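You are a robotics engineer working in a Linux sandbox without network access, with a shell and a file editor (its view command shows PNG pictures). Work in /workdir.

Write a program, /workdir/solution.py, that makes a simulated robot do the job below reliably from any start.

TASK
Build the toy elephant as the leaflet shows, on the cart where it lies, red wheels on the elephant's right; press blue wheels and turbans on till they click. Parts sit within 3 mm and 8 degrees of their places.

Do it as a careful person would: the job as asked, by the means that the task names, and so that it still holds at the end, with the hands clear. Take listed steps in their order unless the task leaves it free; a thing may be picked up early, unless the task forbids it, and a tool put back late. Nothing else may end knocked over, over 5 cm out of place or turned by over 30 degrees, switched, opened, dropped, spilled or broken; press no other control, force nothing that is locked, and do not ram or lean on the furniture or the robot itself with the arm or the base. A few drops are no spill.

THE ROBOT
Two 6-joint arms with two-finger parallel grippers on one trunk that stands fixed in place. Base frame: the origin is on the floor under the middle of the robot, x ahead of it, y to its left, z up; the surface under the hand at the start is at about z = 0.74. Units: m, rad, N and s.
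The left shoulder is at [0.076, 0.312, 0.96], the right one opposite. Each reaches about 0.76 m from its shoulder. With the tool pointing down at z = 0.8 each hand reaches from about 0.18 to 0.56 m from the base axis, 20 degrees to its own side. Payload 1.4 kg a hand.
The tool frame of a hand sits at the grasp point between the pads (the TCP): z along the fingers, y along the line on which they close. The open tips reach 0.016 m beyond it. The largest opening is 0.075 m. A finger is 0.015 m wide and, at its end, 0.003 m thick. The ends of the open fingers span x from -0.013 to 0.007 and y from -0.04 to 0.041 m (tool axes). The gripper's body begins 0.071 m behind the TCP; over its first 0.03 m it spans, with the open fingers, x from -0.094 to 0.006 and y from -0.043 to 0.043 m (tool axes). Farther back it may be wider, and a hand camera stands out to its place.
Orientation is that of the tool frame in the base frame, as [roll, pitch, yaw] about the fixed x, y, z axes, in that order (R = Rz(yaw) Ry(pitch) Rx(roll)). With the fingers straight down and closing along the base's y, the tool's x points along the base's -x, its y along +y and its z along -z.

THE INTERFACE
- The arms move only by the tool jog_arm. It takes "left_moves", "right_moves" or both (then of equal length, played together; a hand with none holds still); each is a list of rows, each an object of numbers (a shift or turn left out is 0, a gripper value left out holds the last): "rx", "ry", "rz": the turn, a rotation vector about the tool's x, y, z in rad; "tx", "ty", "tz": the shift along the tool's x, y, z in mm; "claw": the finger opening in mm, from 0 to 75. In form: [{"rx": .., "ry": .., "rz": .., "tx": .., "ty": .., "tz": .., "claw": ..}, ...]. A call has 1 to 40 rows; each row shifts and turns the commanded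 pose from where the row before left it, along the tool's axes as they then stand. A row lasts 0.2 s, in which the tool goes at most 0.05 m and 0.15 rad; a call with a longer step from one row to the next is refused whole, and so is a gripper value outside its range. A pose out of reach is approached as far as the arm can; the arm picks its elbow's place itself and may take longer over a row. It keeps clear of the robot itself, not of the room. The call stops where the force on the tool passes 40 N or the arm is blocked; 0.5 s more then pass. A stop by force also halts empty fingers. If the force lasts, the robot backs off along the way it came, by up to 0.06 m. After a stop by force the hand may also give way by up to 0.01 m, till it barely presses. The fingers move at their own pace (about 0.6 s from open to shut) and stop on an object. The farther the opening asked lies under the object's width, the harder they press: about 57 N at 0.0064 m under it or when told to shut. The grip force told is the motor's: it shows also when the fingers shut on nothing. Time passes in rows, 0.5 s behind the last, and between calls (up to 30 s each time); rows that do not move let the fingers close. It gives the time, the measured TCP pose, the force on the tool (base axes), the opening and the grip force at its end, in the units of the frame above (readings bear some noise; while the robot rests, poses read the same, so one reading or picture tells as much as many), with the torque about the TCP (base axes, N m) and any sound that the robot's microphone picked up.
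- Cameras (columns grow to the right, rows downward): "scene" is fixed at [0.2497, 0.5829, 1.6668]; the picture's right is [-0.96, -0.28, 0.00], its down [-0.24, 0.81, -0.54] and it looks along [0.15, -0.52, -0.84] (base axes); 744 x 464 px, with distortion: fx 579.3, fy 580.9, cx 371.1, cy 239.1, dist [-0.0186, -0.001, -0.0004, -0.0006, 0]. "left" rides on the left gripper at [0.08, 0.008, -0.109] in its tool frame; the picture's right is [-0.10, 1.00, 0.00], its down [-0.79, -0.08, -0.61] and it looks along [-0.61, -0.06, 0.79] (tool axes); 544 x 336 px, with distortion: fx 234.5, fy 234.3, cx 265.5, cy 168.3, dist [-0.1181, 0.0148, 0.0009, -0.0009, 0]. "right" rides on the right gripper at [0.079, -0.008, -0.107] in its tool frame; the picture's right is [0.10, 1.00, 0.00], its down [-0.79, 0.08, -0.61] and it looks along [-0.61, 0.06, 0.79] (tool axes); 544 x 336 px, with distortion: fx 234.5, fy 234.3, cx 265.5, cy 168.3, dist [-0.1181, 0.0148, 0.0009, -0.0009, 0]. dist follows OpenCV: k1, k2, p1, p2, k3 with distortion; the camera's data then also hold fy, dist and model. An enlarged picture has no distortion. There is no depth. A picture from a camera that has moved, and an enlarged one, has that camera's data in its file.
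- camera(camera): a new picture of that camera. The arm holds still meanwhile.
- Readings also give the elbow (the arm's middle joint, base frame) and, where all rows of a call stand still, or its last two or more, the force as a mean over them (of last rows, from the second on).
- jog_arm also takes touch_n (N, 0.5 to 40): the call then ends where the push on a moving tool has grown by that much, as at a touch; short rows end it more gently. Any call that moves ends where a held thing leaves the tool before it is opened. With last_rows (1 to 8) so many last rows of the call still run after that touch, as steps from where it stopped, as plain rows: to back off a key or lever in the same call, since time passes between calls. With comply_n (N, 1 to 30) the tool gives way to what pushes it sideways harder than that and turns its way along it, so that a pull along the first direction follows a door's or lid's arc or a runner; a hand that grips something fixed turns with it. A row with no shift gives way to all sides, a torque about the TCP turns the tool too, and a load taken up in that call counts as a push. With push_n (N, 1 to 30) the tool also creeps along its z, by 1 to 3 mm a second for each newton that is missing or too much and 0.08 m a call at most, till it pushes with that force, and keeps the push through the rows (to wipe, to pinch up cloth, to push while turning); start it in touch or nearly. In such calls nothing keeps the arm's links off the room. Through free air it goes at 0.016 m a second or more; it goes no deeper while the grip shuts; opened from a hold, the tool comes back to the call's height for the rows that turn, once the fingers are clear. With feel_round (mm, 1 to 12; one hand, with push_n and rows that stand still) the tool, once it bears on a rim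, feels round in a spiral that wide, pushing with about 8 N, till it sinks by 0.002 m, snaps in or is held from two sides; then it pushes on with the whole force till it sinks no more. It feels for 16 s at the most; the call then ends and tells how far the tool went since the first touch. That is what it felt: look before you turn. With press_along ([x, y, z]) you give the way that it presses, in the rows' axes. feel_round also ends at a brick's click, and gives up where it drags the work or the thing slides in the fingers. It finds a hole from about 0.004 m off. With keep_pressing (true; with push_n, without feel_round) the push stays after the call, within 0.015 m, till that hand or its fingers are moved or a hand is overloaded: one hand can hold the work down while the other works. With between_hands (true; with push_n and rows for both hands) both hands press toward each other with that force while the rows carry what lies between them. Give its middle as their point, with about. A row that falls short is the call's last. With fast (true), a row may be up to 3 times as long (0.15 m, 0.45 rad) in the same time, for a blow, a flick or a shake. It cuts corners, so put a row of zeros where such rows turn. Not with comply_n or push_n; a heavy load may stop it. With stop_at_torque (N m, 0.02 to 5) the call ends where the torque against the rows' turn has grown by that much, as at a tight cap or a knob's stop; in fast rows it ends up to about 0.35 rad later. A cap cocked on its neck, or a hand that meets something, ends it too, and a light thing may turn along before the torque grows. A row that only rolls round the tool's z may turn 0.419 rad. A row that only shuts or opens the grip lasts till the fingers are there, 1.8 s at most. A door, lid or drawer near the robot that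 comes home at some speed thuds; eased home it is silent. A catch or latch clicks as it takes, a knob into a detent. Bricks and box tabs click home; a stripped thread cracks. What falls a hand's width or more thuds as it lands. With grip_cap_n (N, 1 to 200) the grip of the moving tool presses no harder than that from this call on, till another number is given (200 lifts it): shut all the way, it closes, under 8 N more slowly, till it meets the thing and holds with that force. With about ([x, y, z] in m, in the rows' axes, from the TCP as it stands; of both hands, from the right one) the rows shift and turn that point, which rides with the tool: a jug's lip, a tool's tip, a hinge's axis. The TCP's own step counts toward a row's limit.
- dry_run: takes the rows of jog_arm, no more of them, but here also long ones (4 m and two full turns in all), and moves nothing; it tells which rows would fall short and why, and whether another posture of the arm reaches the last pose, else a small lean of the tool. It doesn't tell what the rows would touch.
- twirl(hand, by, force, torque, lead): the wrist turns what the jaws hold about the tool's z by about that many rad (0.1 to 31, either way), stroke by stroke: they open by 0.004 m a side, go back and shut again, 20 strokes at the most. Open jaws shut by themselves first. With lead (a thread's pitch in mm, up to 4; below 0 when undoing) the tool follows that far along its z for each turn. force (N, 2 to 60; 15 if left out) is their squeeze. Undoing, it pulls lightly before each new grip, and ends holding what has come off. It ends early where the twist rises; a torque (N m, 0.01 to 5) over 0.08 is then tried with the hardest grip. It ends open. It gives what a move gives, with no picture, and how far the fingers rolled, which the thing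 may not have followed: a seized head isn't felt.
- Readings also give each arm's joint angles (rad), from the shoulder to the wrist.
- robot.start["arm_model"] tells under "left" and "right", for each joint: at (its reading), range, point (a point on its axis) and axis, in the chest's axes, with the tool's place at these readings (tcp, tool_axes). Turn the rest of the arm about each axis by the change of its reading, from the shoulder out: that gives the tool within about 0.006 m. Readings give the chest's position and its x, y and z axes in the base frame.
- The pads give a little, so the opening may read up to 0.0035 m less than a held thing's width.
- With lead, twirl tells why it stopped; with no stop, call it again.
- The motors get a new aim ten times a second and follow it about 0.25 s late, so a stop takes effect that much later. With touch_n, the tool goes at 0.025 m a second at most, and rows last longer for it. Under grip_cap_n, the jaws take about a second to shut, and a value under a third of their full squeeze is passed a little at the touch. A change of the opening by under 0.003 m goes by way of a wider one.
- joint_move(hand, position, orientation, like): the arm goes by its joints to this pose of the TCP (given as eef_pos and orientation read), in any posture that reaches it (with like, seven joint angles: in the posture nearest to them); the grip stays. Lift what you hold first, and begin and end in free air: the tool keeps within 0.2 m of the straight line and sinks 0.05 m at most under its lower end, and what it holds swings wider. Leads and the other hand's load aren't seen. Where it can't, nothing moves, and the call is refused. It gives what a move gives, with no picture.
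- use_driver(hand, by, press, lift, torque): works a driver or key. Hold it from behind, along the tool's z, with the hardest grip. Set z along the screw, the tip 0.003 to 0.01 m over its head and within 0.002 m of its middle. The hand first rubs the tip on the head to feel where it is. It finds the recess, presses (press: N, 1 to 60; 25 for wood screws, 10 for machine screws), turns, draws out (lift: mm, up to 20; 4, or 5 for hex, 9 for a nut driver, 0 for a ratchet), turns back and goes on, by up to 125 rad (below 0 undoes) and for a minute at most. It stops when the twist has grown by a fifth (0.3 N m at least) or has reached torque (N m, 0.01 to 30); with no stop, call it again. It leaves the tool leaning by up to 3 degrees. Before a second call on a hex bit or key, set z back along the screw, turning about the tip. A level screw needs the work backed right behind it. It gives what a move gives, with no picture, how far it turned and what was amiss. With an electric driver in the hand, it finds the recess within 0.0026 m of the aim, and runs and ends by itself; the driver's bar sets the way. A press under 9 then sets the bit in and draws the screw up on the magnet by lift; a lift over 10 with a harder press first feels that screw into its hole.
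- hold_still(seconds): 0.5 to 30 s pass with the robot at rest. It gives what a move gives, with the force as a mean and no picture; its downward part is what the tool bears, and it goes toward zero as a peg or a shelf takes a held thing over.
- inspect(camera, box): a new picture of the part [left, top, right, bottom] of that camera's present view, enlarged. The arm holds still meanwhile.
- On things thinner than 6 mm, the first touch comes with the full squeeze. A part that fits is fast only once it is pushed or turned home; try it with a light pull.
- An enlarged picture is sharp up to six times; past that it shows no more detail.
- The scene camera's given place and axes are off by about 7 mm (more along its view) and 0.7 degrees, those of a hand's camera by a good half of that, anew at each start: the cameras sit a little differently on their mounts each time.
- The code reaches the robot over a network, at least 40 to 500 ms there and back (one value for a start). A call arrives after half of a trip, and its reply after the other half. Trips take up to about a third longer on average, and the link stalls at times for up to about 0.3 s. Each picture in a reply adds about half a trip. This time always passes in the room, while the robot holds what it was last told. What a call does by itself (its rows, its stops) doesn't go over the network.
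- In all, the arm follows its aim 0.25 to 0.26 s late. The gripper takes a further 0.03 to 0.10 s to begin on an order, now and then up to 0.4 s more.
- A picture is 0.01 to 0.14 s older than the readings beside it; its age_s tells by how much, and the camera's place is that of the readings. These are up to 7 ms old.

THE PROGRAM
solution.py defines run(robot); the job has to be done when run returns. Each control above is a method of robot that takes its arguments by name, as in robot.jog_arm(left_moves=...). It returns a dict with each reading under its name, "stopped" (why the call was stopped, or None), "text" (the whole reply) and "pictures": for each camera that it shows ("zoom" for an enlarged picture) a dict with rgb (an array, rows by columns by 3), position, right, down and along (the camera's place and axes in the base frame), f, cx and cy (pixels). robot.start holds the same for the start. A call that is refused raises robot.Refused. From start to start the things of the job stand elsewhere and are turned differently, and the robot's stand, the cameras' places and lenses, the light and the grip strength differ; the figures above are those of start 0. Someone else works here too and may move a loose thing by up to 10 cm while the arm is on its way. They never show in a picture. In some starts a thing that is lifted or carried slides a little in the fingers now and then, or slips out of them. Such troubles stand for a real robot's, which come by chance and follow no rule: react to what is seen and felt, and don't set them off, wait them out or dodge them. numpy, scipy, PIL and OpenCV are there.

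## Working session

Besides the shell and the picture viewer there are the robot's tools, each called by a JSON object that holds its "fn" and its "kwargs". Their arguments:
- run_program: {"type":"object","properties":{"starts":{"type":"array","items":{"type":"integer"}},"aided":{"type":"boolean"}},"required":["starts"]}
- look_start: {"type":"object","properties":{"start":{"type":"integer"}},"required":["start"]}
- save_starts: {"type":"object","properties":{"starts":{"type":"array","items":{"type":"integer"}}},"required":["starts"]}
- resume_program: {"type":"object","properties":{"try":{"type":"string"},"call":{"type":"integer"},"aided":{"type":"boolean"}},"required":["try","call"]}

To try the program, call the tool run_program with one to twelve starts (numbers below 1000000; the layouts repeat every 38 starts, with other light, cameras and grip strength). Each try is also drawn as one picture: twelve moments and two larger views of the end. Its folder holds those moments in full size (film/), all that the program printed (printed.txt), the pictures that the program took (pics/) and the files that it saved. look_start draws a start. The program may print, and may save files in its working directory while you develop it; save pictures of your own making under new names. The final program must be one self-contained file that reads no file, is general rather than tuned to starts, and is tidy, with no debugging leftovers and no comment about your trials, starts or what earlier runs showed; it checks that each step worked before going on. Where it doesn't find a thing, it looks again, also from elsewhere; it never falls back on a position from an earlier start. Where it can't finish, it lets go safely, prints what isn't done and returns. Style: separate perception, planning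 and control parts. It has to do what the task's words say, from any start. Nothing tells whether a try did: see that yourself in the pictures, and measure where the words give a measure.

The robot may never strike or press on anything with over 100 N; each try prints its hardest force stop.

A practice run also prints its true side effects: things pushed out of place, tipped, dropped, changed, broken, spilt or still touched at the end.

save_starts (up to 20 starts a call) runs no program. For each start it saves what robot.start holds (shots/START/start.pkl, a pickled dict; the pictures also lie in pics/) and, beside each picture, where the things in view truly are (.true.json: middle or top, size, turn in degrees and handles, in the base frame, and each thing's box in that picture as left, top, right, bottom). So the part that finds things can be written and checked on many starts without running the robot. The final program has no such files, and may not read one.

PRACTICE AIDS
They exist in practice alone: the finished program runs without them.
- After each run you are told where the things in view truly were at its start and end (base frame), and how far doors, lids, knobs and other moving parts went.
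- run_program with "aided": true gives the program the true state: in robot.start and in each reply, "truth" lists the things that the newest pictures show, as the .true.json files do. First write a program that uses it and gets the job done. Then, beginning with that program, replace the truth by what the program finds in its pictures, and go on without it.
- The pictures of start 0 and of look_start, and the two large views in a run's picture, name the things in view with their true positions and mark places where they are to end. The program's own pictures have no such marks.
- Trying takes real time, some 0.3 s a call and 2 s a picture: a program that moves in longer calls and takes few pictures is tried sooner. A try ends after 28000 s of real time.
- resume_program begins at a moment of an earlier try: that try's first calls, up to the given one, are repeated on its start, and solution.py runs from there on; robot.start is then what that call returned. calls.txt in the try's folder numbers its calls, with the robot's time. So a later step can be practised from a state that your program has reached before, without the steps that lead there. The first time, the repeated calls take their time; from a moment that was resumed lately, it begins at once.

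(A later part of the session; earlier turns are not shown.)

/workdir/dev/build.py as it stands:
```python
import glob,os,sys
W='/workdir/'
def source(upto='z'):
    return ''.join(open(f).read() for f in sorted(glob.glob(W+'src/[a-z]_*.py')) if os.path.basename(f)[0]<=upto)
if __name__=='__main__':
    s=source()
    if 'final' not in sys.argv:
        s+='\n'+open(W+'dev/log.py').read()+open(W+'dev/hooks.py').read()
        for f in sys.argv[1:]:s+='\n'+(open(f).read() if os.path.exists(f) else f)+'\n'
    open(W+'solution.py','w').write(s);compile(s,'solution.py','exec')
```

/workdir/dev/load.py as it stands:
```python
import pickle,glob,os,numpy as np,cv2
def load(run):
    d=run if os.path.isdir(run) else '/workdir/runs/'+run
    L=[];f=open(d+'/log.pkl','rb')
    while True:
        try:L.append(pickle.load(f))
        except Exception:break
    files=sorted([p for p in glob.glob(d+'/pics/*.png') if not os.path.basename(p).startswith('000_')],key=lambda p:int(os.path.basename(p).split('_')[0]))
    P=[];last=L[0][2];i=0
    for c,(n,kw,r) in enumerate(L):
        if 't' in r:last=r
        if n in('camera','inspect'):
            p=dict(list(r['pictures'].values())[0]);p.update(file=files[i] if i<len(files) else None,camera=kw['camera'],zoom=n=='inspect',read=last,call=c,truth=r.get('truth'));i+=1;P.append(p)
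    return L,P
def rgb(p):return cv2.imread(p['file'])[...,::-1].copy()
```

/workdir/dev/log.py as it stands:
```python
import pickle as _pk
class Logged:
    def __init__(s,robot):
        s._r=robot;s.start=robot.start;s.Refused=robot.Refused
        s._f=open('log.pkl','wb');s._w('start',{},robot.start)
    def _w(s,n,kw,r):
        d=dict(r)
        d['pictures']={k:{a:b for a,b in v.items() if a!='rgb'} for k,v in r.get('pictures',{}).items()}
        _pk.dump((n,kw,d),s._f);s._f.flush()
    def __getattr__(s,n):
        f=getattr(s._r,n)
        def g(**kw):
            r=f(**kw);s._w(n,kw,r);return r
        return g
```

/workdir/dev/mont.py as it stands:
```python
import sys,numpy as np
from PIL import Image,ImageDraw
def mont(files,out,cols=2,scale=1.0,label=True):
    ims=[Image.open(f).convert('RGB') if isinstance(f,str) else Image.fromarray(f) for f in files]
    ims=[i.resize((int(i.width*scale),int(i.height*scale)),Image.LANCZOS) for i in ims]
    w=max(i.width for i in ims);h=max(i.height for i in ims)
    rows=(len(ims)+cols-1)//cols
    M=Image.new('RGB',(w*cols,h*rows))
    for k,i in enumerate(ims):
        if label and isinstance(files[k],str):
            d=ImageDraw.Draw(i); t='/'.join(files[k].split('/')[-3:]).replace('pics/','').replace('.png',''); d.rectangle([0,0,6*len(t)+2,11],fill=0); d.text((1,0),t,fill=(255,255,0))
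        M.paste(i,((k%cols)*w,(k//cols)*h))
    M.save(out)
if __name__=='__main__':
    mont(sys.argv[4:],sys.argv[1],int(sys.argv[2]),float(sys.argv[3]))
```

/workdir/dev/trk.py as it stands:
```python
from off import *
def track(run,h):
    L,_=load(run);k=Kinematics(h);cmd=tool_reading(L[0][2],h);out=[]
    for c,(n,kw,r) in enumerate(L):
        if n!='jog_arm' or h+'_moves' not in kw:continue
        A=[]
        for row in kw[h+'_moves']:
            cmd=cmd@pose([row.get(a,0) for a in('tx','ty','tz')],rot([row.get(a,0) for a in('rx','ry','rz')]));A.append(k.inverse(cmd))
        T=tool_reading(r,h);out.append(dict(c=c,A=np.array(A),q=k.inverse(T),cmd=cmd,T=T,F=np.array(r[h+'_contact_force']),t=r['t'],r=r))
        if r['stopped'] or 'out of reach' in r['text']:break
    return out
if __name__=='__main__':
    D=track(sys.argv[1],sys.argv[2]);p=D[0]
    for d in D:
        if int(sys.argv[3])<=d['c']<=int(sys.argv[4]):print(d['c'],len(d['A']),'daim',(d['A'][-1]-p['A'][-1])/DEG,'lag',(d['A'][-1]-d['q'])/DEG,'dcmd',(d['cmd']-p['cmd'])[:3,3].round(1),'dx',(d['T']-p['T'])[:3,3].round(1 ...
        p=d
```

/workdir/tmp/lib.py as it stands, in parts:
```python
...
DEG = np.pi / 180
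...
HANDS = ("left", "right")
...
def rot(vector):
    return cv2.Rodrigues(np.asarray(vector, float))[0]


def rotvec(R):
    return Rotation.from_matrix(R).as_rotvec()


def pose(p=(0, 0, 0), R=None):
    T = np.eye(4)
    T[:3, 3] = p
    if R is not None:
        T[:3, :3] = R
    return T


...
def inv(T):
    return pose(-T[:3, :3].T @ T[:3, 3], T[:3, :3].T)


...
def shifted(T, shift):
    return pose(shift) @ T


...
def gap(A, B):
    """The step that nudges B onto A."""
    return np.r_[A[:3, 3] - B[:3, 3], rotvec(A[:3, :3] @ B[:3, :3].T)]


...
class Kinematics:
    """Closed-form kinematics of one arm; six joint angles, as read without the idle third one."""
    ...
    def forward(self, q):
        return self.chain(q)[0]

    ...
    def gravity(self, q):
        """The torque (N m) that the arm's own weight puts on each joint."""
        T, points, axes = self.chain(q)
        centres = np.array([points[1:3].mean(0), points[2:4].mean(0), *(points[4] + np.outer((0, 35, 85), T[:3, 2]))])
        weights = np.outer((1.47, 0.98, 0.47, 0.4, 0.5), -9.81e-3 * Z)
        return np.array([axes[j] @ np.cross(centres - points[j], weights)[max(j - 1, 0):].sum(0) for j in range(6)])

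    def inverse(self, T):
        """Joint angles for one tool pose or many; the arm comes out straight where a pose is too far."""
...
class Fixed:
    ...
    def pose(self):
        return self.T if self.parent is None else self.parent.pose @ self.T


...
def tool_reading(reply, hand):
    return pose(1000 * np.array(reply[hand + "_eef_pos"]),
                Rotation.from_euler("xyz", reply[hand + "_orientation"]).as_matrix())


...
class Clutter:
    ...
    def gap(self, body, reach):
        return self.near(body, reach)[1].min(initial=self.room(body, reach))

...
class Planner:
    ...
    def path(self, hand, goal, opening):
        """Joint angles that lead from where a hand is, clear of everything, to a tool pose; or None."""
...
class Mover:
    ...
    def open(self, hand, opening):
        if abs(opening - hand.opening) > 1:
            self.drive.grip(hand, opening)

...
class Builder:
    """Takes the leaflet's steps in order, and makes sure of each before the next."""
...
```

```bash
cd /workdir && cat src/g_plan.py; grep -n "COLOURS\|PAINT" -A3 src/b_solids.py | head -30
```

```text
# ======================================================================
# Planning: clearance, grips, regrasps, viewpoints and paths
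# ======================================================================

JOINT_MARGIN = 0.05
REGRASP_COST, CLEARING_COST = 3.0, 5.0
PAD_POINTS = ((0, 7, 0), (0, 10.5, 0.25), (0, 13, 0.75), (-6, 7, 0.3))


def body_points(body):
    return np.vstack([apply(T, hull.samples) for shape, T in body for hull in shape])


def body_gaps(body, points, reach):
    """Each point's distance from a body of hulls, or `reach` if it is farther."""
    gaps = np.full(len(points), float(reach))
    hulls = [(hull, T) for shape, T in body for hull in shape]
    centres = np.array([T[:3, :3] @ hull.centre + T[:3, 3] for hull, T in hulls])
    limits = (np.array([hull.radius for hull, _ in hulls]) + reach) ** 2 - dot(centres, centres)
    for (hull, T), near in zip(hulls, dot(points, points) - 2 * centres @ points.T < limits[:, None]):
        i = np.flatnonzero(near)
        if len(i):
            gaps[i] = np.minimum(gaps[i], hull.distance((points[i] - T[:3, 3]) @ T[:3, :3]) - hull.padding)
    return gaps


class Clutter:
    """What a hand has to keep clear of. Loose parts count apart, since they could be moved away.

    `helping` is the stance that the other hand will have meanwhile, if any.
    """

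    def __init__(self, world, without=(), helping=None):
        things = [thing for thing in world.things() if thing not in without]
        clouds = [apply(thing.pose, thing.points) for thing in things]
        self.things, self.points = things, np.vstack(clouds)
        self.owners = np.repeat(np.arange(len(things)), [len(cloud) for cloud in clouds])
        self.loose = np.array([world.lies_loose(thing) for thing in things])[self.owners]
        self.to_bench = inv(world.bench.pose)
        self.busy = helping and helping.hand
        self.rival = helping and body_points(helping.hand.body(helping.tool, helping.opening))
        cells, self.cell_of = np.unique(np.round(self.points / 20) @ [1, 1e3, 1e6], return_index=True, return_inverse=True)[1:]
        self.cells = 20 * np.round(self.points[cells] / 20)

    def room(self, body, reach):
        """The body's distance from the table, the leaflet, the neighbours' things and the robot itself."""
        points = body_points(body)
        local = apply(self.to_bench, points)
        zones = [zone.distance(local).min() for zone in (LEAFLET, *NEIGHBOURS)]
        if self.busy:
            zones.append(body_gaps(body, self.rival, reach + 25).min() - 25)
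        paddings = np.concatenate([np.full(len(hull.samples), hull.padding) for shape, _ in body for hull in shape])
        return min(reach, (local[:, 2] - paddings).min(), TRUNK.distance(points).min(), *zones)

    def near(self, body, reach):
        """Indices and distances of the points that may lie within reach of the body."""
        i = np.flatnonzero((body_gaps(body, self.cells, reach + 18) < reach + 18)[self.cell_of])
        return i, body_gaps(body, self.points[i], reach)

    def gap(self, body, reach):
        return self.near(body, reach)[1].min(initial=self.room(body, reach))

    def judge(self, body):
        """The cost of the body's nearness to things, and the loose parts that are in its way."""
        i, gaps = self.near(body, 6)
        blocking = np.unique(self.owners[i[self.loose[i] & (gaps < 2.5)]])
        least = gaps[~np.isin(self.owners[i], blocking)].min(initial=self.room(body, 6))
        return np.inf if least < 0.8 else 2 * (1 - least / 6) ** 2, {self.things[k] for k in blocking}


class Grip:
    """The tool's pose in a part's frame, with the width that the fingers close on."""

    def __init__(self, T, width, cost=0.0):
        self.T, self.width, self.cost = T, width, cost


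@cache
def grips(kind):
    """All ways to hold a kind of part, short of those that follow from its symmetry."""
    found = []
    for point, closing, width, cost in kind.pinches:
        on_axis = kind.round and not np.any(point[:2])
        angles = np.arange(0, 360, 5 if kind is WHEEL else 10) * DEG
        for flip, angle, (x, z, weakness) in product((1,) if on_axis else (1, -1), angles, PAD_POINTS):
            T = pose(point, pointing(flip * closing) @ rz(angle) @ rx(np.pi / 2)) @ pose((-x, 0, -z))
            body = [(shape, T @ pose(side * (width / 2 + 1) * Y)) for side, shape in FINGERS.items()]
            if body_gaps([*body, (PALM, T)], kind.points, 2).min() > 0.5:
                found.append(Grip(T, width, cost + weakness))
    return found


def strain(hand, tools):
    """The cost of holding the tool at each of these poses: near a joint's limit, or leaning."""
    margin = hand.margin(tools)
    lean = np.arccos(np.clip(-tools[..., 2, 2], -1, 1))
    cost = 1.5 * np.clip(1 - margin / 0.3, 0, 1) ** 2 + 0.8 * lean ** 2 + tools[..., 2, 1] ** 2
    return np.where(margin < JOINT_MARGIN, np.inf, cost)


class Stance:
    """A hand at a part's place. `lead_in` leads from there to where the hand waits with the part, and
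    `lead_out` to where it waits without it; the fingers are `opening` apart on the way.
    The hand is `askew` if its fingers have to turn the part as they close."""

    def __init__(self, cost, hand=None, grip=None, tool=None, opening=0, lead_in=None, lead_out=None, blockers=()):
        self.cost, self.hand, self.grip, self.tool, self.opening = cost, hand, grip, tool, opening
        self.lead_in, self.lead_out, self.blockers, self.askew = lead_in, lead_out, blockers, False

    def tools(self):
        return [self.tool, shifted(self.tool, self.lead_in), shifted(self.tool, self.lead_out)]


class Place:
    """A pose at which a part may be taken or left; a site of the toy if `site` is given."""

    def __init__(self, kind, T, clutter, site=None):
        self.kind, self.clutter, self.site, self.stances = kind, clutter, site, {}
        self.T = T if site is None else T @ pose(-site.short * site.way)
        self.lead_in = 25 * Z if site is None else (site.short - site.depth - 12) * T[:3, :3] @ site.way
        self.variants, self.extras = self.T @ kind.symmetries, np.zeros(len(kind.symmetries))

    def let_yield(self):
        """Also allows the poses into which closing fingers would turn a flat part that lies here."""
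        if not self.kind.round:
            racked = self.kind is EARS and self.T[2, 2] > 0.9
            axis, pivot, step = (self.T[:3, 0], 40 * Z, 6) if racked else (Z, self.kind.centre, 11)
            counts = np.arange(-3, 4)
            self.extras = np.repeat(1.5 * np.abs(counts), len(self.variants))
            self.variants = np.vstack([turn(n * step * DEG * axis, apply(self.T, pivot)) @ self.variants for n in counts])
        return self

    def options(self, hand, held):
        """For each of these grips' poses and each variant of the part's pose: the tool's pose and its least cost."""
        tools = self.variants @ held[:, None]
        costs = np.full(tools.shape[:2], np.inf)
        heights = self.clutter.to_bench[2] @ tools
        above = (heights[..., :3] @ HAND_EXTREMES.T).min(-1) + heights[..., 3] > 0.8
        if hand is not self.clutter.busy:
            costs[above] = np.maximum(strain(hand, tools[above]), strain(hand, shifted(tools[above], self.lead_in)))
        return tools, costs + self.extras

    def stance(self, hand, grip):
        if (hand, grip) in self.stances:
            return self.stances[hand, grip]
        (tools,), (costs,) = self.options(hand, grip.T[None])
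        best, fruitless = Stance(np.inf), 0
        for i in np.argsort(costs):
            if costs[i] + 0.15 * (1 + fruitless) >= best.cost:
                break
            stance = self.examine(hand, grip, tools[i], costs[i], best.cost)
            stance.askew = self.extras[i] > 0
            best, fruitless = (stance, 0) if stance.cost < best.cost else (best, fruitless + 1)
        self.stances[hand, grip] = best
        return best

    def examine(self, hand, grip, tool, least, most=np.inf):
        """The best stance with the tool at this pose, if it can cost less than `most`."""
        best = Stance(np.inf)
        if self.clutter.judge(hand.body(tool, grip.width + 5))[0] + least >= most:
            return best
        for spare, narrowness in ((18, 0), (32, 0.1), (10, 0.2), (5, 0.4)):
            opening, cost = min(grip.width + spare, 75), least + narrowness * (1 if self.site else 3)
            if cost >= min(most, best.cost):
                break
            nearness, blockers = self.clutter.judge(hand.body(tool, opening))
            if cost + nearness + CLEARING_COST * len(blockers) >= min(most, best.cost):
                continue
            upward = unit(Z - tool[:3, 1] * tool[2, 1] - 0.01 * tool[:3, 2])
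            for way in (upward, -tool[:3, 2]):
                lead_out = self.way_out(hand, tool, opening, way)
                if lead_out is None:
                    continue
                passed = [self.clutter.judge(hand.body(shifted(tool, share * lead), opening))
                          for lead in (self.lead_in, lead_out) for share in (0.4, 1)]
                crowd = blockers.union(*(others for _, others in passed))
                total = cost + max(nearness, *(c for c, _ in passed)) + CLEARING_COST * len(crowd)
                if total < best.cost:
                    best = Stance(total, hand, grip, tool, opening, self.lead_in, lead_out, crowd)
                if total < cost + nearness + 0.3:
                    break
        return best

    def intruders(self):
        """The loose parts that lie in the way of the part itself as it goes in."""
        poses = [shifted(self.T, share * self.lead_in) for share in evenly(-0.2, 1, 15 / norm(self.lead_in))]
        return set().union(*(self.clutter.judge([(self.kind.hulls, T)])[1] for T in poses))

    def way_out(self, hand, tool, opening, way):
        """The shift along this way that takes the open hand clear of the part, or None."""
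        own = apply(self.T, self.kind.points)
        length = np.clip(((own - apply(tool, 16 * Z)) @ way).max() + 14, 25, 60)
        for _ in range(3):
            if hand.margin(shifted(tool, length * way)) > 0.02:
                clear = all(body_gaps(hand.body(shifted(tool, d * way), opening)[:3], own, 2).min() > 1
                            for d in evenly(0, length, 12))
                return length * way if clear else None
            length -= 4
        return None


class Transfer:
    """The next carry of a part: how to take it, and how and where to leave it."""

    def __init__(self, part, cost, take, leave, place):
        self.part, self.cost, self.take, self.leave, self.place = part, cost, take, leave, place
        self.blockers = [*take.blockers, *leave.blockers]


class Planner:
    def __init__(self, world):
        self.world = world

    def spare_spots(self, part, clutter):
        """Free spots on the table: near the part, near either arm, and where both arms reach."""
        bench = self.world.bench.pose
        grid = np.array(list(product(*(np.arange(low, high + 1, 15) for low, high in SPARE_AREA.T), [0])), float)
        if not all(self.world.part_at(site) for site in SITES if site.kind is WHEEL):
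            grid = grid[(np.abs(grid[:, 0]) > 135 + part.kind.radius) | (np.abs(grid[:, 1] - 20) > 125 + part.kind.radius)]
        spots = apply(bench, grid)
        room = cKDTree(clutter.points[::3, :2]).query(spots[:, :2])[0] - part.kind.radius
        spots, cramped = spots[room > 10], np.clip(45 - room[room > 10], 0, None)
        away = [np.abs(np.linalg.norm(spots[:, :2] - hand.kinematics.base[:2], axis=1) - 340)
                for hand in self.world.hands.values()]
        near = np.linalg.norm(spots - part.centre, axis=1)
        aims = [*away, np.max(away, 0), np.max(away, 0) + 0.5 * near, np.min(away, 0) + near]
        return spots[sorted({int(np.argmin(aim + 4 * cramped)) for aim in aims})] if len(spots) else []

    def spare_places(self, part, clutter, rests):
        return [Place(part.kind, pose(spot, rz(yaw)) @ rest, clutter)
                for spot in self.spare_spots(part, clutter) for rest, period in rests
                for yaw in np.arange(0, period - 0.01, 30 * DEG)]

    def next_carry(self, site, backing, shun=()):
        """The next carry toward filling a site: of a part that belongs there, or of one that lies in the way."""
        world = self.world
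        spare = [part for part in world.parts if part.kind is site.kind and part.known and part.site is None]
        blockers = [*Place(site.kind, world.goal(site), Clutter(world, spare), site).intruders(),
                    *(backing.blockers if backing else ())]
        options = [] if blockers else [self.transfer(part, site, shun, backing if site.clicks else None) for part in spare]
        for _ in range(4):
            options += [self.clearing(part) for part in blockers]
            best = min(filter(None, options), key=lambda transfer: transfer.cost, default=None)
            if best is None or not best.blockers:
                return best
            options, blockers = [], best.blockers
        return None

    def amend(self, transfer):
        """The stance at a carry's end for the part as it sits in the hand, or None."""
        part, planned, place = transfer.part, transfer.leave, transfer.place
        hand, grip = planned.hand, Grip(inv(part.T), planned.grip.width)
        tool = part.kind.nearest(place.T, planned.tool @ part.T) @ grip.T
        if norm(gap(tool, planned.tool) * [1, 1, 1, 30, 30, 30]) < 2.5:
            return Stance(planned.cost, hand, grip, tool, planned.opening, planned.lead_in, planned.lead_out)
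        stance = place.stance(hand, grip)
        return stance if stance.hand and not stance.blockers else None

    def transfer(self, part, site, shun=(), helping=None):
        """The first carry of the cheapest way to bring a part to a site, or None."""
        world, kind, clutter = self.world, part.kind, Clutter(self.world, [part])
        ends = [Place(kind, part.pose, clutter).let_yield(), Place(kind, world.goal(site), Clutter(world, [part], helping), site)]
        racks = [Place(kind, world.bench.pose @ T, clutter) for T in world.free_racks(kind)]
        best = self.cheapest(part, ends, shun)
        for rests, bearable in ((kind.rests[:1], 1.5 + REGRASP_COST), (kind.rests, 30)):
            if best is None or best.cost - CLEARING_COST * len(best.blockers) > bearable:
                best = self.cheapest(part, ends + racks + self.spare_places(part, clutter, rests), shun) or best
        return best

    def clearing(self, part):
        """A carry that takes a part out of the way, or None."""
        clutter = Clutter(self.world, [part])
        spares = [place for place in self.spare_places(part, clutter, part.kind.rests)
                  if norm(apply(place.T, part.kind.centre) - part.centre) > 60
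                  and place.T[2, :3] @ part.pose[2, :3] > 0.9]
        here = Place(part.kind, part.pose, clutter).let_yield()
        return self.cheapest(part, [here, *spares], (), len(spares)) if spares else None

    def cheapest(self, part, places, shun, goals=1):
        """A lazy shortest path of carries from the first place to one of the next `goals` places."""
        hands, ways = list(self.world.hands.values()), grips(part.kind)
        holds = list(product(hands, ways))
        held = np.array([grip.T for grip in ways])
        costs = np.array([np.concatenate([place.options(hand, held)[1].min(1) for hand in hands]) for place in places])
        tolls = np.array([REGRASP_COST + grip.cost + sum(
            hand is stance.hand and norm(gap(grip.T, stance.grip.T) * [1, 1, 1, 30, 30, 30]) < 12 for stance in shun)
            for hand, grip in holds])
        best, slack = None, 0.2
        for _ in range(400):
            chain, total = self.shortest(costs, tolls, goals)
            if chain is None or (best and best.cost + REGRASP_COST < total + slack):
                break
            stances = [places[place].stance(*holds[hold]) for place, hold in chain]
            for stance, link in zip(stances, chain):
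                total, costs[link] = total + stance.cost - costs[link], stance.cost
            if total - REGRASP_COST < (best.cost if best else np.inf):
                best = Transfer(part, total - REGRASP_COST, stances[0], stances[1], places[chain[1][0]])
            slack += 0.02 if best else 0
        return best

    @staticmethod
    def shortest(costs, tolls, goals):
        """The (place, hold) pairs along the cheapest chain of up to four carries, and its cost."""
        reached, chains = np.r_[0, np.full(len(costs) - 1, np.inf)], {0: []}
        fresh = np.array([0])
        for _ in range(4):
            taking = reached[fresh, None] + costs[fresh]
            leaving = taking.min(0) + tolls + costs
            sources, holds, totals = fresh[taking.argmin(0)], leaving.argmin(1), leaving.min(1)
            fresh = np.flatnonzero(totals < reached)
            chains.update({i: chains[sources[holds[i]]] + [(sources[holds[i]], holds[i]), (i, holds[i])] for i in fresh})
            reached = np.minimum(reached, totals)
            if not len(fresh) or reached[1:1 + goals].min() < reached[fresh].min() + REGRASP_COST:
                break
        goal = 1 + int(reached[1:1 + goals].argmin())
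        return chains.get(goal), reached[goal]

    def backing(self, site):
        """A stance with the left hand's shut fingertips on the middle of the red wheel of an axle that is home."""
        hand, T, best = self.world.hands["left"], self.world.goal(site), Stance(np.inf)
        clutter = Clutter(self.world, [self.world.part_at(site)])
        fingers = np.vstack([hull.corners for shape in FINGERS.values() for hull in shape[:1]])
        touches = []
        for slant, roll in product(np.array([32, 40, 48]) * DEG, np.arange(0, 360, 15) * DEG):
            R = ry(np.pi / 2 - slant) @ rz(roll)
            corners = fingers @ R.T
            if fingers[corners[:, 2].argmax(), 2] > 13:
                touches.append(pose(-6.5 * Z - corners[corners[:, 2] > corners[:, 2].max() - 0.3].mean(0), R))
        tools = ((T @ AXLE.symmetries) @ np.array(touches)[:, None]).reshape(-1, 4, 4)
        costs = strain(hand, tools) + 3 * np.abs(tools[:, :3, 0] @ T[:3, 2])
        lead = -(site.short + 12) * T[:3, 2]
        for i in np.argsort(costs)[:150]:
            if costs[i] < best.cost:
                verdicts = [clutter.judge(hand.body(shifted(tools[i], shift), 0)) for shift in (0 * lead, lead)]
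                blockers = verdicts[0][1] | verdicts[1][1]
                cost = costs[i] + verdicts[0][0] + verdicts[1][0] + CLEARING_COST * len(blockers)
                if cost < best.cost:
                    best = Stance(cost, hand, Grip(inv(T) @ tools[i], 0), tools[i], 0, lead, lead, blockers)
        return best if best.hand else None

    def viewpoint(self, hand, point, elevation, distance, across=None, beside=None, skip=0):
        """A tool pose from which the hand's camera sees a point, if possible at right angles to `across`.

        It keeps clear of the other hand's stance `beside`, and passes over the `skip` best directions.
        """
        world, mount = self.world, inv(hand.camera.T)
        tools, costs = [], []
        for azimuth, raised, farther, roll, nod in product(np.arange(0, 360, 20) * DEG, (0, 15, -15), (0, 60),
                                                           np.arange(0, 360, 45) * DEG, (0, 22, -22)):
            out = rz(azimuth) @ ry(-(elevation + raised) * DEG) @ X
            tools.append(pose(point + (distance + farther) * out, tool_axes(-out, Z + 0.01 * X) @ rz(roll) @ rx(nod * DEG)))
            costs.append(abs(raised) / 30 + farther / 150 + abs(nod) / 100 + (0 if across is None else 3 * (out @ across) ** 2))
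        tools = np.array(tools) @ mount
        costs = np.array(costs) + 0.3 * strain(hand, tools)
        clutter, other = Clutter(world, [hand.held]), world.other(hand)
        rival = np.vstack([body_points(self.laden(other, T, other.opening))
                           for T in (other.pose, *(beside.tools() if beside else ()))])
        screens = [(frame.shape, frame.pose) for frame in (*world.things(), world.leaflet, other, *other.fingers, *other.links)]
        passed = []
        for i in np.argsort(costs)[:np.isfinite(costs).sum()][:300]:
            eye, body = tools[i] @ hand.camera.T, hand.body(tools[i], hand.opening)
            sight = point - eye[:3, 3]
            if any(unit(sight) @ earlier > 0.85 for earlier in passed):
                continue
            if clutter.gap(body, 25) < 25 or body_gaps(body, rival, 60).min() < 60:
                continue
            if Stage(None, eye, screens).depths(unit(sight)[None])[0] > norm(sight) - 18:
                if len(passed) == skip:
                    return tools[i]
                passed.append(unit(sight))
        return None

    def path(self, hand, goal, opening):
        """Joint angles that lead from where a hand is, clear of everything, to a tool pose; or None."""
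        kinematics, other = hand.kinematics, self.world.other(hand)
        clutter = Clutter(self.world, [hand.held], Stance(0, other, None, other.pose, other.opening))
        ends = [hand.joints(hand.pose), hand.joints(goal)]

        def clearance(q):
            return clutter.gap(self.laden(hand, hand.tool_at(q), opening), 35)

        rooms = [clearance(q) - 1 for q in ends]

        def needed(q):
            return min(20, *(room + 0.25 * max(kinematics.sweep(q, end) - 20, 0) for end, room in zip(ends, rooms)))

        def passable(a, b):
            share, length = 0.0, kinematics.sweep(a, b) + 1e-6
            while share < 1:
                q = a + share * (b - a)
                room = clearance(q)
                if room < needed(q):
                    return False
                share += max(0.8 * room, 5) / length
            return True

        if passable(*ends):
            return [hand.exact_joints(goal)]
        detours = [shifted(hand.tool_at(q), shift) for q in np.linspace(*ends, 3)
                   for shift in product((0, -90), (0, 90, -90), (25, 60, 110, 170, 240))]
        nodes = kinematics.limited(hand.joints(np.array([self.rest_pose(hand), *detours])), JOINT_MARGIN)
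        nodes = ends + [q for q in nodes if clearance(q) >= needed(q)]
        lengths, checked = np.array([[kinematics.sweep(a, b) + 10 for b in nodes] for a in nodes]), set()
        while True:
            onward, route = dijkstra(lengths, indices=1, return_predecessors=True)[1], [0]
            if onward[0] < 0:
                return None
            while route[-1] != 1:
                route.append(onward[route[-1]])
            for i, j in zip(route, route[1:]):
                if (i, j) not in checked and not passable(nodes[i], nodes[j]):
                    lengths[i, j] = lengths[j, i] = np.inf
                    break
                checked.add((i, j))
            else:
                return [nodes[i] for i in route[1:-1]] + [hand.exact_joints(goal)]

    @staticmethod
    def laden(hand, T, opening):
        """The hand's body with what it holds."""
        return hand.body(T, opening) + ([(hand.held.kind.hulls, T @ hand.held.T)] if hand.held else [])

    def nears_other(self, hand, tools, opening, least):
        other = self.world.other(hand)
        rival = body_points(self.laden(other, other.pose, other.opening))
        return any(body_gaps(self.laden(hand, T, opening), rival, least).min() < least for T in tools)

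    @staticmethod
    def rest_pose(hand):
        """High and out to the side, clear of the work and of the other arm."""
        outward = rz(SIDE[hand.name] * 55 * DEG) @ X
        return pose(hand.kinematics.base + 270 * outward + 60 * Z, tool_axes(0.3 * outward - Z, -outward))
7:PAINTS = {
8-    "table": (110, 105, 96), "pine": (250, 220, 175), "beech": (250, 220, 160), "brown": (160, 115, 70),
9-    "red": (215, 35, 30), "blue": (35, 80, 175), "yellow": (240, 195, 35), "orange": (240, 110, 35),
10-    "pink": (240, 135, 170), "green": (30, 115, 55), "grey": (170, 180, 190), "white": (240, 232, 215),
--
13:PAINT = {name: i for i, name in enumerate(PAINTS)}
14:COLOURS = np.array(list(PAINTS.values()), float)
15-CREASE = np.cos(32 * DEG)
16-
17-
--
55:        self.z0, self.z1, self.paint = min(z0, z1), max(z0, z1), PAINT[paint]
56-        self.low, self.high = (np.c_[self.A, np.full(len(self.A), z)] for z in (self.z0, self.z1))
57-        self.bound(np.vstack([self.low, self.high]), T)
58-
--
98:            paints.append(PAINT[p[2]] if len(p) > 2 else paints[-1])
99-            if abs(self.z[i + 1] - self.z[i]) < 0.045:
100-                self.z[i + 1] = self.z[i] + 0.008
101-        self.paints = np.array(paints)
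--
164:        self.paint, self.padding = PAINT[paint], padding
165-        self.bound(points[hull.vertices], None)
166-
167-    def hit(self, eye, rays):
```

```bash
cd /workdir/dev && cat > t16.py <<'E'
from trk import *
for run in sorted(os.listdir('../runs')):
    if not os.path.exists(f'../runs/{run}/log.pkl') or run[:3] in('014',):continue
    for h in HANDS:
        D=track(run,h)
        if len(D)<15:continue
        k=Kinematics(h);R=[[] for _ in range(6)]
        for p,d in zip(D,D[1:]):
            A=np.vstack([p['A'][-1],d['A']]);s=np.zeros(6)
            for a,b in zip(A,A[1:]):s=np.clip(s+(b-a)/(.8*DEG),-1,1)
            g=k.gravity(d['q'])
            for j in range(6):
                if abs(s[j])==1:R[j].append((s[j],g[j],(d['A'][-1]-d['q'])[j]/DEG))
        f=[];b=[];sd=[]
        for r in map(np.array,R):
            if len(r)<6 or len(set(r[:,0]))<2:f.append(0);b.append(0);sd.append(0);continue
            P,M=np.median(r[r[:,0]>0,2]),np.median(r[r[:,0]<0,2]);f.append((P-M)/2);b.append((P+M)/2);sd.append(1.5*np.median(np.abs(r[:,2]-b[-1]-f[-1]*r[:,0])))
        print(run,h[0],len(D),'f',np.array(f),'b',np.array(b),'sd',np.array(sd))
E
python t16.py
```

```text
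005_start0 r 67 f [0 0 0 0 0 0] b [0 0 0 0 0 0] sd [0 0 0 0 0 0]
006_start0 l 44 f [0.08 0.21 0.26 0.16 0.25 0.28] b [-0.14 -0.06 -0.19  0.19 -0.13 -0.19] sd [0.24 0.25 0.35 0.26 0.12 0.33]
006_start0 r 44 f [0.13 0.38 0.06 0.15 0.2  0.24] b [-0.08  0.    0.03  0.13 -0.16 -0.21] sd [0.14 0.34 0.33 0.28 0.1  0.21]
006_start12 l 44 f [0.16 0.41 0.45 0.23 0.32 0.32] b [-0.02 -0.13 -0.15  0.2  -0.03 -0.05] sd [0.15 0.29 0.38 0.3  0.05 0.27]
006_start12 r 44 f [0.15 0.37 0.41 0.25 0.22 0.21] b [-0.04  0.15 -0.43  0.22  0.06 -0.19] sd [0.13 0.44 0.53 0.27 0.12 0.25]
006_start2 l 44 f [0.15 0.44 0.26 0.28 0.21 0.28] b [-0.06  0.12 -0.25  0.21 -0.03 -0.11] sd [0.23 0.15 0.18 0.29 0.18 0.2 ]
006_start2 r 44 f [0.15 0.34 0.36 0.29 0.23 0.39] b [-0.02 -0.   -0.11  0.21 -0.15 -0.2 ] sd [0.11 0.34 0.61 0.3  0.16 0.28]
006_start6 l 44 f [0.09 0.36 0.28 0.2  0.22 0.29] b [-0.07  0.03 -0.13  0.18 -0.02 -0.16] sd [0.16 0.27 0.25 0.22 0.1  0.15]
006_start6 r 44 f [0.21 0.34 0.15 0.09 0.32 0.26] b [-0.01 -0.    0.07  0.07 -0.16 -0.18] sd [0.11 0.22 0.26 0.21 0.17 0.18]
007_start13 l 17 f [0.13 0.4  0.38 0.19 0.   0.25] b [ 0.05  0.09 -0.16  0.13  0.   -0.11] sd [0.05 0.05 0.05 0.21 0.   0.14]
007_start15 l 17 f [0.13 0.24 0.41 0.56 0.   0.24] b [-0.03 -0.01 -0.26  0.39  0.   -0.03] sd [0.04 0.3  0.41 0.25 0.   0.04]
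007_start19 l 17 f [0.09 0.14 0.31 0.54 0.   0.3 ] b [ 0.1  -0.13 -0.12  0.41  0.    0.04] sd [0.09 0.18 0.25 0.42 0.   0.13]
007_start3 l 17 f [0.18 0.24 0.28 0.23 0.   0.18] b [ 0.02 -0.15  0.13 -0.03  0.   -0.01] sd [0.03 0.22 0.26 0.3  0.   0.2 ]
008_start11 r 41 f [0.21 0.33 0.39 0.46 0.3  0.25] b [ 0.1   0.1  -0.06 -0.07  0.06  0.02] sd [0.17 0.28 0.2  0.29 0.19 0.29]
008_start15 l 46 f [0.17 0.42 0.39 0.29 0.28 0.29] b [ 0.05 -0.27  0.33 -0.18  0.08  0.09] sd [0.14 0.27 0.35 0.24 0.16 0.17]
008_start15 r 42 f [0.14 0.35 0.34 0.26 0.3  0.3 ] b [ 0.1   0.14 -0.21  0.15  0.02 -0.08] sd [0.13 0.27 0.4  0.3  0.18 0.14]
008_start19 l 44 f [0.12 0.29 0.28 0.26 0.26 0.28] b [ 0.06 -0.08  0.06 -0.1   0.15  0.16] sd [0.15 0.18 0.28 0.31 0.18 0.23]
008_start19 r 41 f [0.22 0.25 0.26 0.26 0.29 0.33] b [ 0.03  0.06 -0.01 -0.09 -0.21  0.18] sd [0.19 0.23 0.61 0.39 0.26 0.18]
010_start3 l 139 f [0.   0.   0.   0.18 0.23 0.2 ] b [ 0.    0.    0.   -0.04  0.07  0.04] sd [0.   0.   0.   0.19 0.1  0.14]
011_start3 l 60 f [0 0 0 0 0 0] b [0 0 0 0 0 0] sd [0 0 0 0 0 0]
012_start3 l 113 f [0 0 0 0 0 0] b [0 0 0 0 0 0] sd [0 0 0 0 0 0]
013_start1 l 93 f [0.17 0.34 0.35 0.25 0.21 0.2 ] b [ 0.02 -0.08 -0.05  0.04 -0.05 -0.02] sd [0.06 0.13 0.33 0.3  0.12 0.12]
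013_start1 r 29 f [0.13 0.37 0.26 0.31 0.33 0.15] b [-0.04 -0.02 -0.03 -0.   -0.05  0.05] sd [0.09 0.11 0.26 0.25 0.1  0.09]
```

```bash
cd /workdir && cat > tmp/x.py <<'E'
def run(robot):
    import pickle
    b=Builder(robot);h=b.world.hands['left'];d=b.drive;arm=d.arms[h];out=[];K=h.kinematics
    q0=np.array([10,45,58,55,95,20])*DEG;T0=K.forward(q0);print(T0[:3,3]);d.run(h,[q0])
    f=np.array([.155,.35,.33,.27,.27,.24])*DEG;rnd=np.random.default_rng(0)
    def row(q):
        l=inv(arm.aim)@K.forward(q);s,r=l[:3,3].round(1),rotvec(l[:3,:3]);arm.aim=arm.aim@pose(s,rot(r))
        return dict(zip(("tx", "ty", "tz", "rx", "ry", "rz"), map(float, (*s, *r))))
    modes=[('soft',None),('hard',[1]),('-+',[-1,-1,1]),('---+',[-1,-1,-1,1]),('decay',[1.3,1.3,-1.2,-1.2,1.1,1.1,-1,-1,.9,.9,-.8,-.8,0]),('quick',[2,-1.9,1.8,-1.7,1.6,-1.5,1.4,-1.3,1.2,-1.1,1,-.9,0])]
    now=arm.q
    for tag,seq in modes:
        for i in range(22):
            T=shifted(T0,rnd.normal(0,.8,3));q=K.inverse(T);s=np.sign(q-now)
            rows=[row(q+f*np.clip((q-now)/(.25*DEG),-1,1))] if seq is None else [row(q+f*s*a) for a in seq]
            r=robot.jog_arm(left_moves=rows);now=K.inverse(tool_reading(r,'left'))
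            out.append((tag,T,tool_reading(r,'left'),s,r['left_contact_force'],r['t']))
    pickle.dump(out,open('out.pkl','wb'))
E
python dev/build.py tmp/x.py; cd dev; python -c "
from off import *
print(Kinematics('left').forward(np.array([10,45,58,55,95,20])*DEG))"
```

```text
[[ -0.91  -0.18   0.38 562.98]
 [ -0.19   0.98   0.02 210.81]
 [ -0.38  -0.05  -0.92 911.11]
 [  0.     0.     0.     1.  ]]
```

{"fn": "run_program", "kwargs": {"starts": [1], "aided": true}}

```text
start 1: the program ran to its end; ended at 236 s after 133 calls; force stops 0; side effects: none; picture: runs/016_start1/film.png
truly, at the start (base frame, m): red wheel with axle middle [0.368, 0.33, 0.768], turned -69.0 degrees; red wheel with axle middle [0.448, 0.33, 0.768], turned -69.0 degrees; wooden elephant middle [0.589, 0.4, 0.791], turned -37.0 degrees; elephant ears middle [0.583, -0.057, 0.77], turned -90.0 degrees; red saddle middle [0.318, 0.423, 0.76], turned 153.0 degrees; yellow seat middle [0.293, 0.333, 0.751], turned 140.0 degrees; toy parasol middle [0.616, -0.18, 0.776], turned 106.0 degrees; blue rider middle [0.364, 0.012, 0.764], turned -29.0 degrees; green guard middle [0.282, -0.195, 0.762], turned -131.0 degrees; blue rider middle [0.678, 0.088, 0.764], turned -47.0 degrees; green guard middle [0.505, -0.142, 0.762], turned -95.0 degrees; blue wheel middle [0.368, -0.02, 0.768], turned 180.0 degrees; blue wheel middle [0.448, -0.02, 0.768], turned 180.0 degrees; orange turban middle [0.472, -0.092, 0.748], turned 94.0 degrees; orange turban middle [0.459, -0.175, 0.748], turned -64.0 degrees; gilt spire middle [0.323, -0.43, 0.76], turned -90.0 degrees
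truly, at the end (base frame, m): red wheel with axle middle [0.368, 0.33, 0.768], turned -69.0 degrees; red wheel with axle middle [0.448, 0.33, 0.768], turned -69.0 degrees; wooden elephant middle [0.589, 0.4, 0.791], turned -37.0 degrees; elephant ears middle [0.583, -0.057, 0.77], turned -90.0 degrees; red saddle middle [0.318, 0.423, 0.76], turned 153.0 degrees; yellow seat middle [0.293, 0.333, 0.751], turned 140.0 degrees; toy parasol middle [0.616, -0.18, 0.776], turned 106.0 degrees; blue rider middle [0.364, 0.012, 0.764], turned -29.0 degrees; green guard middle [0.282, -0.195, 0.762], turned -131.0 degrees; blue rider middle [0.678, 0.088, 0.764], turned -47.0 degrees; green guard middle [0.505, -0.142, 0.762], turned -95.0 degrees; blue wheel middle [0.368, -0.02, 0.768], turned 180.0 degrees; blue wheel middle [0.448, -0.02, 0.768], turned 180.0 degrees; orange turban middle [0.472, -0.092, 0.748], turned 94.0 degrees; orange turban middle [0.459, -0.175, 0.748], turned -64.0 degrees; pine toy cart middle [0.483, 0.13, 0.776], turned 180.0 degrees
[563.  210.8 911.1]
```

```bash
cd /workdir/dev && cat > t16.py <<'E'
from off import *
o=pickle.load(open(sorted(glob.glob('../runs/*/out.pkl'))[-1],'rb'));K=Kinematics('left')
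tags=list(dict.fromkeys(x[0] for x in o));P=[]
for t in tags:
    r=[x for x in o if x[0]==t];g=np.array([gap(x[2],x[1]) for x in r]);g[:,3:]/=DEG
    l=np.array([(K.inverse(x[2])-K.inverse(x[1]))*x[3] for x in r])/DEG
    print(t,'sd',g.std(0),'mean',g.mean(0)[:3],'over',l.mean(0))
E
python t16.py
```

```text
soft sd [0.99 0.6  1.53 0.05 0.22 0.11] mean [-0.3   0.12 -0.46] over [-0.01 -0.07  0.13  0.02 -0.03 -0.04]
hard sd [0.78 1.07 1.01 0.15 0.17 0.16] mean [-0.59  0.37 -1.02] over [ 0.06 -0.05  0.06  0.11  0.07  0.11]
-+ sd [0.67 1.01 1.21 0.14 0.15 0.18] mean [-0.47  0.43 -0.71] over [ 0.08 -0.07  0.08  0.13  0.07  0.1 ]
---+ sd [0.83 0.87 1.2  0.14 0.18 0.18] mean [-0.11  0.21 -0.4 ] over [ 0.01 -0.09 -0.02  0.04  0.14  0.06]
decay sd [0.42 0.47 1.21 0.1  0.12 0.09] mean [-0.61  0.26 -0.88] over [-0.03 -0.09 -0.21 -0.11 -0.04 -0.04]
quick sd [0.52 0.42 1.48 0.09 0.13 0.1 ] mean [-0.32  0.2  -0.66] over [-0.   -0.06 -0.13 -0.01 -0.12 -0.02]
```

```bash
cd /workdir/dev && cat > t16.py <<'E'
from trk import *
R=[[] for _ in range(6)]
for run in sorted(os.listdir('../runs')):
    if not os.path.exists(f'../runs/{run}/log.pkl') or run[:3] in('014','010','011','012','016'):continue
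    for h in HANDS:
        D=track(run,h)
        if len(D)<15:continue
        k=Kinematics(h)
        for p,d in zip(D,D[1:]):
            A=np.vstack([p['A'][-1],d['A']]);s=np.zeros(6)
            for a,b in zip(A,A[1:]):s=np.clip(s+(b-a)/(1.2*DEG),-1,1)
            g=k.gravity(d['q'])
            for j in range(6):
                if abs(s[j])==1:R[j].append((s[j],abs(g[j]),(d['A'][-1]-d['q'])[j]/DEG,abs(A[-1]-A[-2])[j]/DEG))
for j in range(6):
    r=np.array(R[j])
    for c,nm in((1,'load'),(3,'speed')):
        o=np.argsort(r[:,c]);print(j+1,nm,[(r[i,c].mean().round(2).item(),((np.median(r[i][r[i,0]>0,2])-np.median(r[i][r[i,0]<0,2]))/2).round(2).item()) for i in np.array_split(o,5)])
print(k.gravity(np.array([10,45,58,55,95,20])*DEG))
o=pickle.load(open(sorted(glob.glob('../runs/*/out.pkl'))[-1],'rb'));K=Kinematics('left');q0=np.array([10,45,58,55,95,20])
for x in o:
    if x[0]=='decay':print((K.inverse(x[1])/DEG-q0)[1:4],(K.inverse(x[2])/DEG-q0)[1:4],gap(x[2],x[1])[:3])
E
python t16.py
```

```text
1 load [(0.0, 0.13), (0.0, 0.16), (0.0, 0.15), (0.0, 0.17), (0.0, 0.16)]
1 speed [(0.0, 0.17), (0.0, 0.19), (0.0, 0.14), (0.0, 0.13), (0.13, 0.17)]
2 load [(4.02, 0.21), (6.34, 0.3), (7.96, 0.35), (9.22, 0.36), (10.75, 0.4)]
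2 speed [(0.0, 0.33), (0.0, 0.31), (0.0, 0.43), (0.0, 0.28), (0.16, 0.36)]
3 load [(4.22, 0.36), (4.52, 0.29), (4.6, 0.29), (4.71, 0.23), (4.99, 0.26)]
3 speed [(0.0, 0.3), (0.0, 0.32), (0.0, 0.34), (0.0, 0.28), (0.11, 0.27)]
4 load [(0.0, 0.16), (0.01, 0.34), (0.1, 0.16), (0.29, 0.21), (0.61, 0.26)]
4 speed [(0.0, 0.18), (0.0, 0.26), (0.0, 0.23), (0.0, 0.19), (0.18, 0.26)]
5 load [(0.0, 0.14), (0.01, 0.32), (0.06, 0.29), (0.14, 0.25), (0.26, 0.31)]
5 speed [(0.0, 0.24), (0.0, 0.21), (0.0, 0.28), (0.0, 0.23), (0.02, 0.27)]
6 load [(0.0, 0.25), (0.0, 0.27), (0.0, 0.25), (0.0, 0.29), (0.0, 0.3)]
6 speed [(0.0, 0.26), (0.0, 0.25), (0.0, 0.24), (0.0, 0.3), (0.13, 0.28)]
[ 0.   10.83  5.18  0.58 -0.04 -0.  ]
[-0.04  0.18 -0.15] [-0.05  0.47 -0.31] [-0.48 -0.02 -1.32]
[ 0.02  0.12 -0.13] [-0.2   0.79 -0.5 ] [-0.83  1.13 -1.34]
[ 0.63 -0.95  0.31] [ 0.52 -0.83  0.34] [-0.59 -0.44  0.22]
[-0.28  0.49 -0.2 ] [-0.34  0.85 -0.35] [-0.71  0.48 -1.29]
[ 0.04  0.17 -0.2 ] [-0.08  0.77 -0.54] [-1.01 -0.11 -1.88]
[ 0.33 -0.5   0.17] [-0.01  0.05 -0.23] [-0.32 -0.07  0.29]
[-0.04  0.59 -0.56] [-0.06  0.63 -0.54] [-0.11  0.22  0.04]
[ 0.07  0.05 -0.12] [ 0.16  0.16 -0.27] [ 0.12  0.15 -1.2 ]
[-0.19  0.55 -0.36] [-0.28  0.61 -0.22] [-0.87 -0.89  0.33]
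[-0.38  0.52 -0.14] [-0.5   0.73 -0.2 ] [-0.54  0.18 -0.01]
[-0.26  0.51 -0.25] [-0.41  1.   -0.54] [-0.62  0.64 -1.07]
[ 0.14 -0.39  0.26] [ 0.03  0.31 -0.11] [-1.12  0.6  -2.47]
[ 0.27 -0.57  0.29] [-0.19  0.31 -0.22] [-1.05  0.49 -0.25]
[-0.92  1.6  -0.68] [-1.02  1.87 -0.77] [-0.57  0.79 -0.48]
[-0.01  0.    0.01] [-0.11 -0.1   0.11] [0.13 0.2  1.35]
[ 0.11 -0.11  0.  ] [-0.07  0.64 -0.35] [-1.41  0.91 -2.13]
[ 0.36 -0.81  0.46] [ 0.22 -0.85  0.48] [ 0.13 -0.42  1.37]
[ 0.08 -0.09  0.01] [ 0.05  0.12 -0.07] [-0.42  0.24 -0.77]
[-0.25  0.38 -0.13] [-0.09  0.8  -0.37] [-0.85 -0.05 -3.38]
[-0.08  0.09  0.  ] [-0.36  0.86 -0.42] [-1.14  0.58 -1.35]
[ 0.24 -0.5   0.26] [ 0.1   0.05 -0.17] [-0.35  0.39 -1.34]
[-0.1   0.22 -0.12] [-0.11  0.83 -0.53] [-0.78  0.74 -2.77]
```

```bash
cd /workdir && cat > tmp/x.py <<'E'
def run(robot):
    import pickle
    b=Builder(robot);h=b.world.hands['left'];d=b.drive;arm=d.arms[h];out=[];K=h.kinematics
    q0=np.array([10,45,58,55,95,20])*DEG;T0=K.forward(q0);d.run(h,[q0])
    f=np.array([.155,.42,.33,.27,.27,.24])*DEG;rnd=np.random.default_rng(0)
    def row(q):
        l=inv(arm.aim)@K.forward(q);s,r=l[:3,3].round(1),rotvec(l[:3,:3]);arm.aim=arm.aim@pose(s,rot(r))
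        return dict(zip(("tx", "ty", "tz", "rx", "ry", "rz"), map(float, (*s, *r))))
    def decay(top,n,k):return [(-1)**i*a for i,a in enumerate(np.linspace(top,[.8,.9,.9,.8,.8,.8],n)) for _ in range(k)]+[0]
    modes=[('A',decay([1.3,1.6,1.8,1.4,1.3,1.3],6,2)),('B',decay([1.2,1.5,1.6,1.3,1.2,1.2],4,3)),('C',decay([1.3,2.2,2.5,1.6,1.3,1.3],6,2))]
    now=arm.q
    def play(tag,T,rows,s):
        r=robot.jog_arm(left_moves=rows)
        out.append((tag,T,tool_reading(r,'left'),s,r['left_contact_force'],r['t']));return K.inverse(tool_reading(r,'left'))
    for tag,seq in modes:
        for i in range(18):
            T=shifted(T0,rnd.normal(0,.8,3));q=K.inverse(T);s=np.sign(q-now)
            now=play(tag,T,[row(q+f*s*a) for a in seq],s)
    for tag,way in(('z',Z),('y',Y)):
        for i in range(32):
            T=shifted(T0,3*way*(-1)**i);q=K.inverse(T);s=np.sign(q-now)
            now=play(tag+str(i%2),T,[row(p+f*np.clip((p-now)/(.25*DEG),-1,1)) for p in np.linspace(now,q,4)[1:]],s)
    pickle.dump(out,open('out.pkl','wb'))
E
python dev/build.py tmp/x.py
```

```text
(no output)
```

{"fn": "run_program", "kwargs": {"starts": [1], "aided": true}}

```text
start 1: the program ran to its end; ended at 252 s after 119 calls; force stops 0; side effects: none; picture: runs/017_start1/film.png
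truly, at the start (base frame, m): red wheel with axle middle [0.368, 0.33, 0.768], turned -69.0 degrees; red wheel with axle middle [0.448, 0.33, 0.768], turned -69.0 degrees; wooden elephant middle [0.589, 0.4, 0.791], turned -37.0 degrees; elephant ears middle [0.583, -0.057, 0.77], turned -90.0 degrees; red saddle middle [0.318, 0.423, 0.76], turned 153.0 degrees; yellow seat middle [0.293, 0.333, 0.751], turned 140.0 degrees; toy parasol middle [0.616, -0.18, 0.776], turned 106.0 degrees; blue rider middle [0.364, 0.012, 0.764], turned -29.0 degrees; green guard middle [0.282, -0.195, 0.762], turned -131.0 degrees; blue rider middle [0.678, 0.088, 0.764], turned -47.0 degrees; green guard middle [0.505, -0.142, 0.762], turned -95.0 degrees; blue wheel middle [0.368, -0.02, 0.768], turned 180.0 degrees; blue wheel middle [0.448, -0.02, 0.768], turned 180.0 degrees; orange turban middle [0.472, -0.092, 0.748], turned 94.0 degrees; orange turban middle [0.459, -0.175, 0.748], turned -64.0 degrees; gilt spire middle [0.323, -0.43, 0.76], turned -90.0 degrees
truly, at the end (base frame, m): red wheel with axle middle [0.368, 0.33, 0.768], turned -69.0 degrees; red wheel with axle middle [0.448, 0.33, 0.768], turned -69.0 degrees; wooden elephant middle [0.589, 0.4, 0.791], turned -37.0 degrees; elephant ears middle [0.583, -0.057, 0.77], turned -90.0 degrees; red saddle middle [0.318, 0.423, 0.76], turned 153.0 degrees; yellow seat middle [0.293, 0.333, 0.751], turned 140.0 degrees; toy parasol middle [0.616, -0.18, 0.776], turned 106.0 degrees; blue rider middle [0.364, 0.012, 0.764], turned -29.0 degrees; green guard middle [0.282, -0.195, 0.762], turned -131.0 degrees; blue rider middle [0.678, 0.088, 0.764], turned -47.0 degrees; green guard middle [0.505, -0.142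, 0.762], turned -95.0 degrees; blue wheel middle [0.368, -0.02, 0.768], turned 180.0 degrees; blue wheel middle [0.448, -0.02, 0.768], turned 180.0 degrees; orange turban middle [0.472, -0.092, 0.748], turned 94.0 degrees; orange turban middle [0.459, -0.175, 0.748], turned -64.0 degrees; pine toy cart middle [0.483, 0.13, 0.776], turned 180.0 degrees
```

```bash
cd /workdir/dev && cat > t16.py <<'E'
from off import *
o=pickle.load(open(sorted(glob.glob('../runs/*/out.pkl'))[-1],'rb'));K=Kinematics('left')
tags=list(dict.fromkeys(x[0] for x in o));P=[]
for t in tags:
    r=[x for x in o if x[0]==t];g=np.array([gap(x[2],x[1]) for x in r]);g[:,3:]/=DEG
    l=np.array([(K.inverse(x[2])-K.inverse(x[1]))*x[3] for x in r])/DEG
    print(t,'sd',g.std(0),'mean',g.mean(0)[:3],'over',l.mean(0))
E
python t16.py
```

```text
A sd [0.39 0.75 1.04 0.11 0.14 0.14] mean [-0.54  0.11 -1.09] over [ 0.02 -0.01 -0.08 -0.07  0.01 -0.05]
B sd [0.84 0.53 1.06 0.12 0.16 0.11] mean [-0.85  0.37 -0.92] over [-0.03 -0.   -0.12 -0.07 -0.02 -0.04]
C sd [0.46 0.8  1.15 0.1  0.1  0.12] mean [-0.46  0.46 -0.82] over [-0.04 -0.01 -0.05 -0.06 -0.03 -0.14]
z0 sd [0.53 0.44 0.92 0.03 0.12 0.03] mean [-0.38  0.13 -0.01] over [ 0.01 -0.12 -0.22 -0.08 -0.08 -0.16]
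z1 sd [0.42 0.5  1.64 0.06 0.13 0.07] mean [-0.6   0.36 -2.16] over [-0.   -0.09  0.55  0.37 -0.08 -0.15]
y0 sd [0.64 0.48 0.93 0.15 0.11 0.15] mean [-0.55 -0.37 -1.26] over [-0.03  0.02  0.29  0.18  0.02 -0.19]
y1 sd [0.47 0.55 0.6  0.12 0.12 0.11] mean [-0.38  0.4  -0.68] over [-0.02 -0.08 -0.29 -0.14  0.14  0.34]
```

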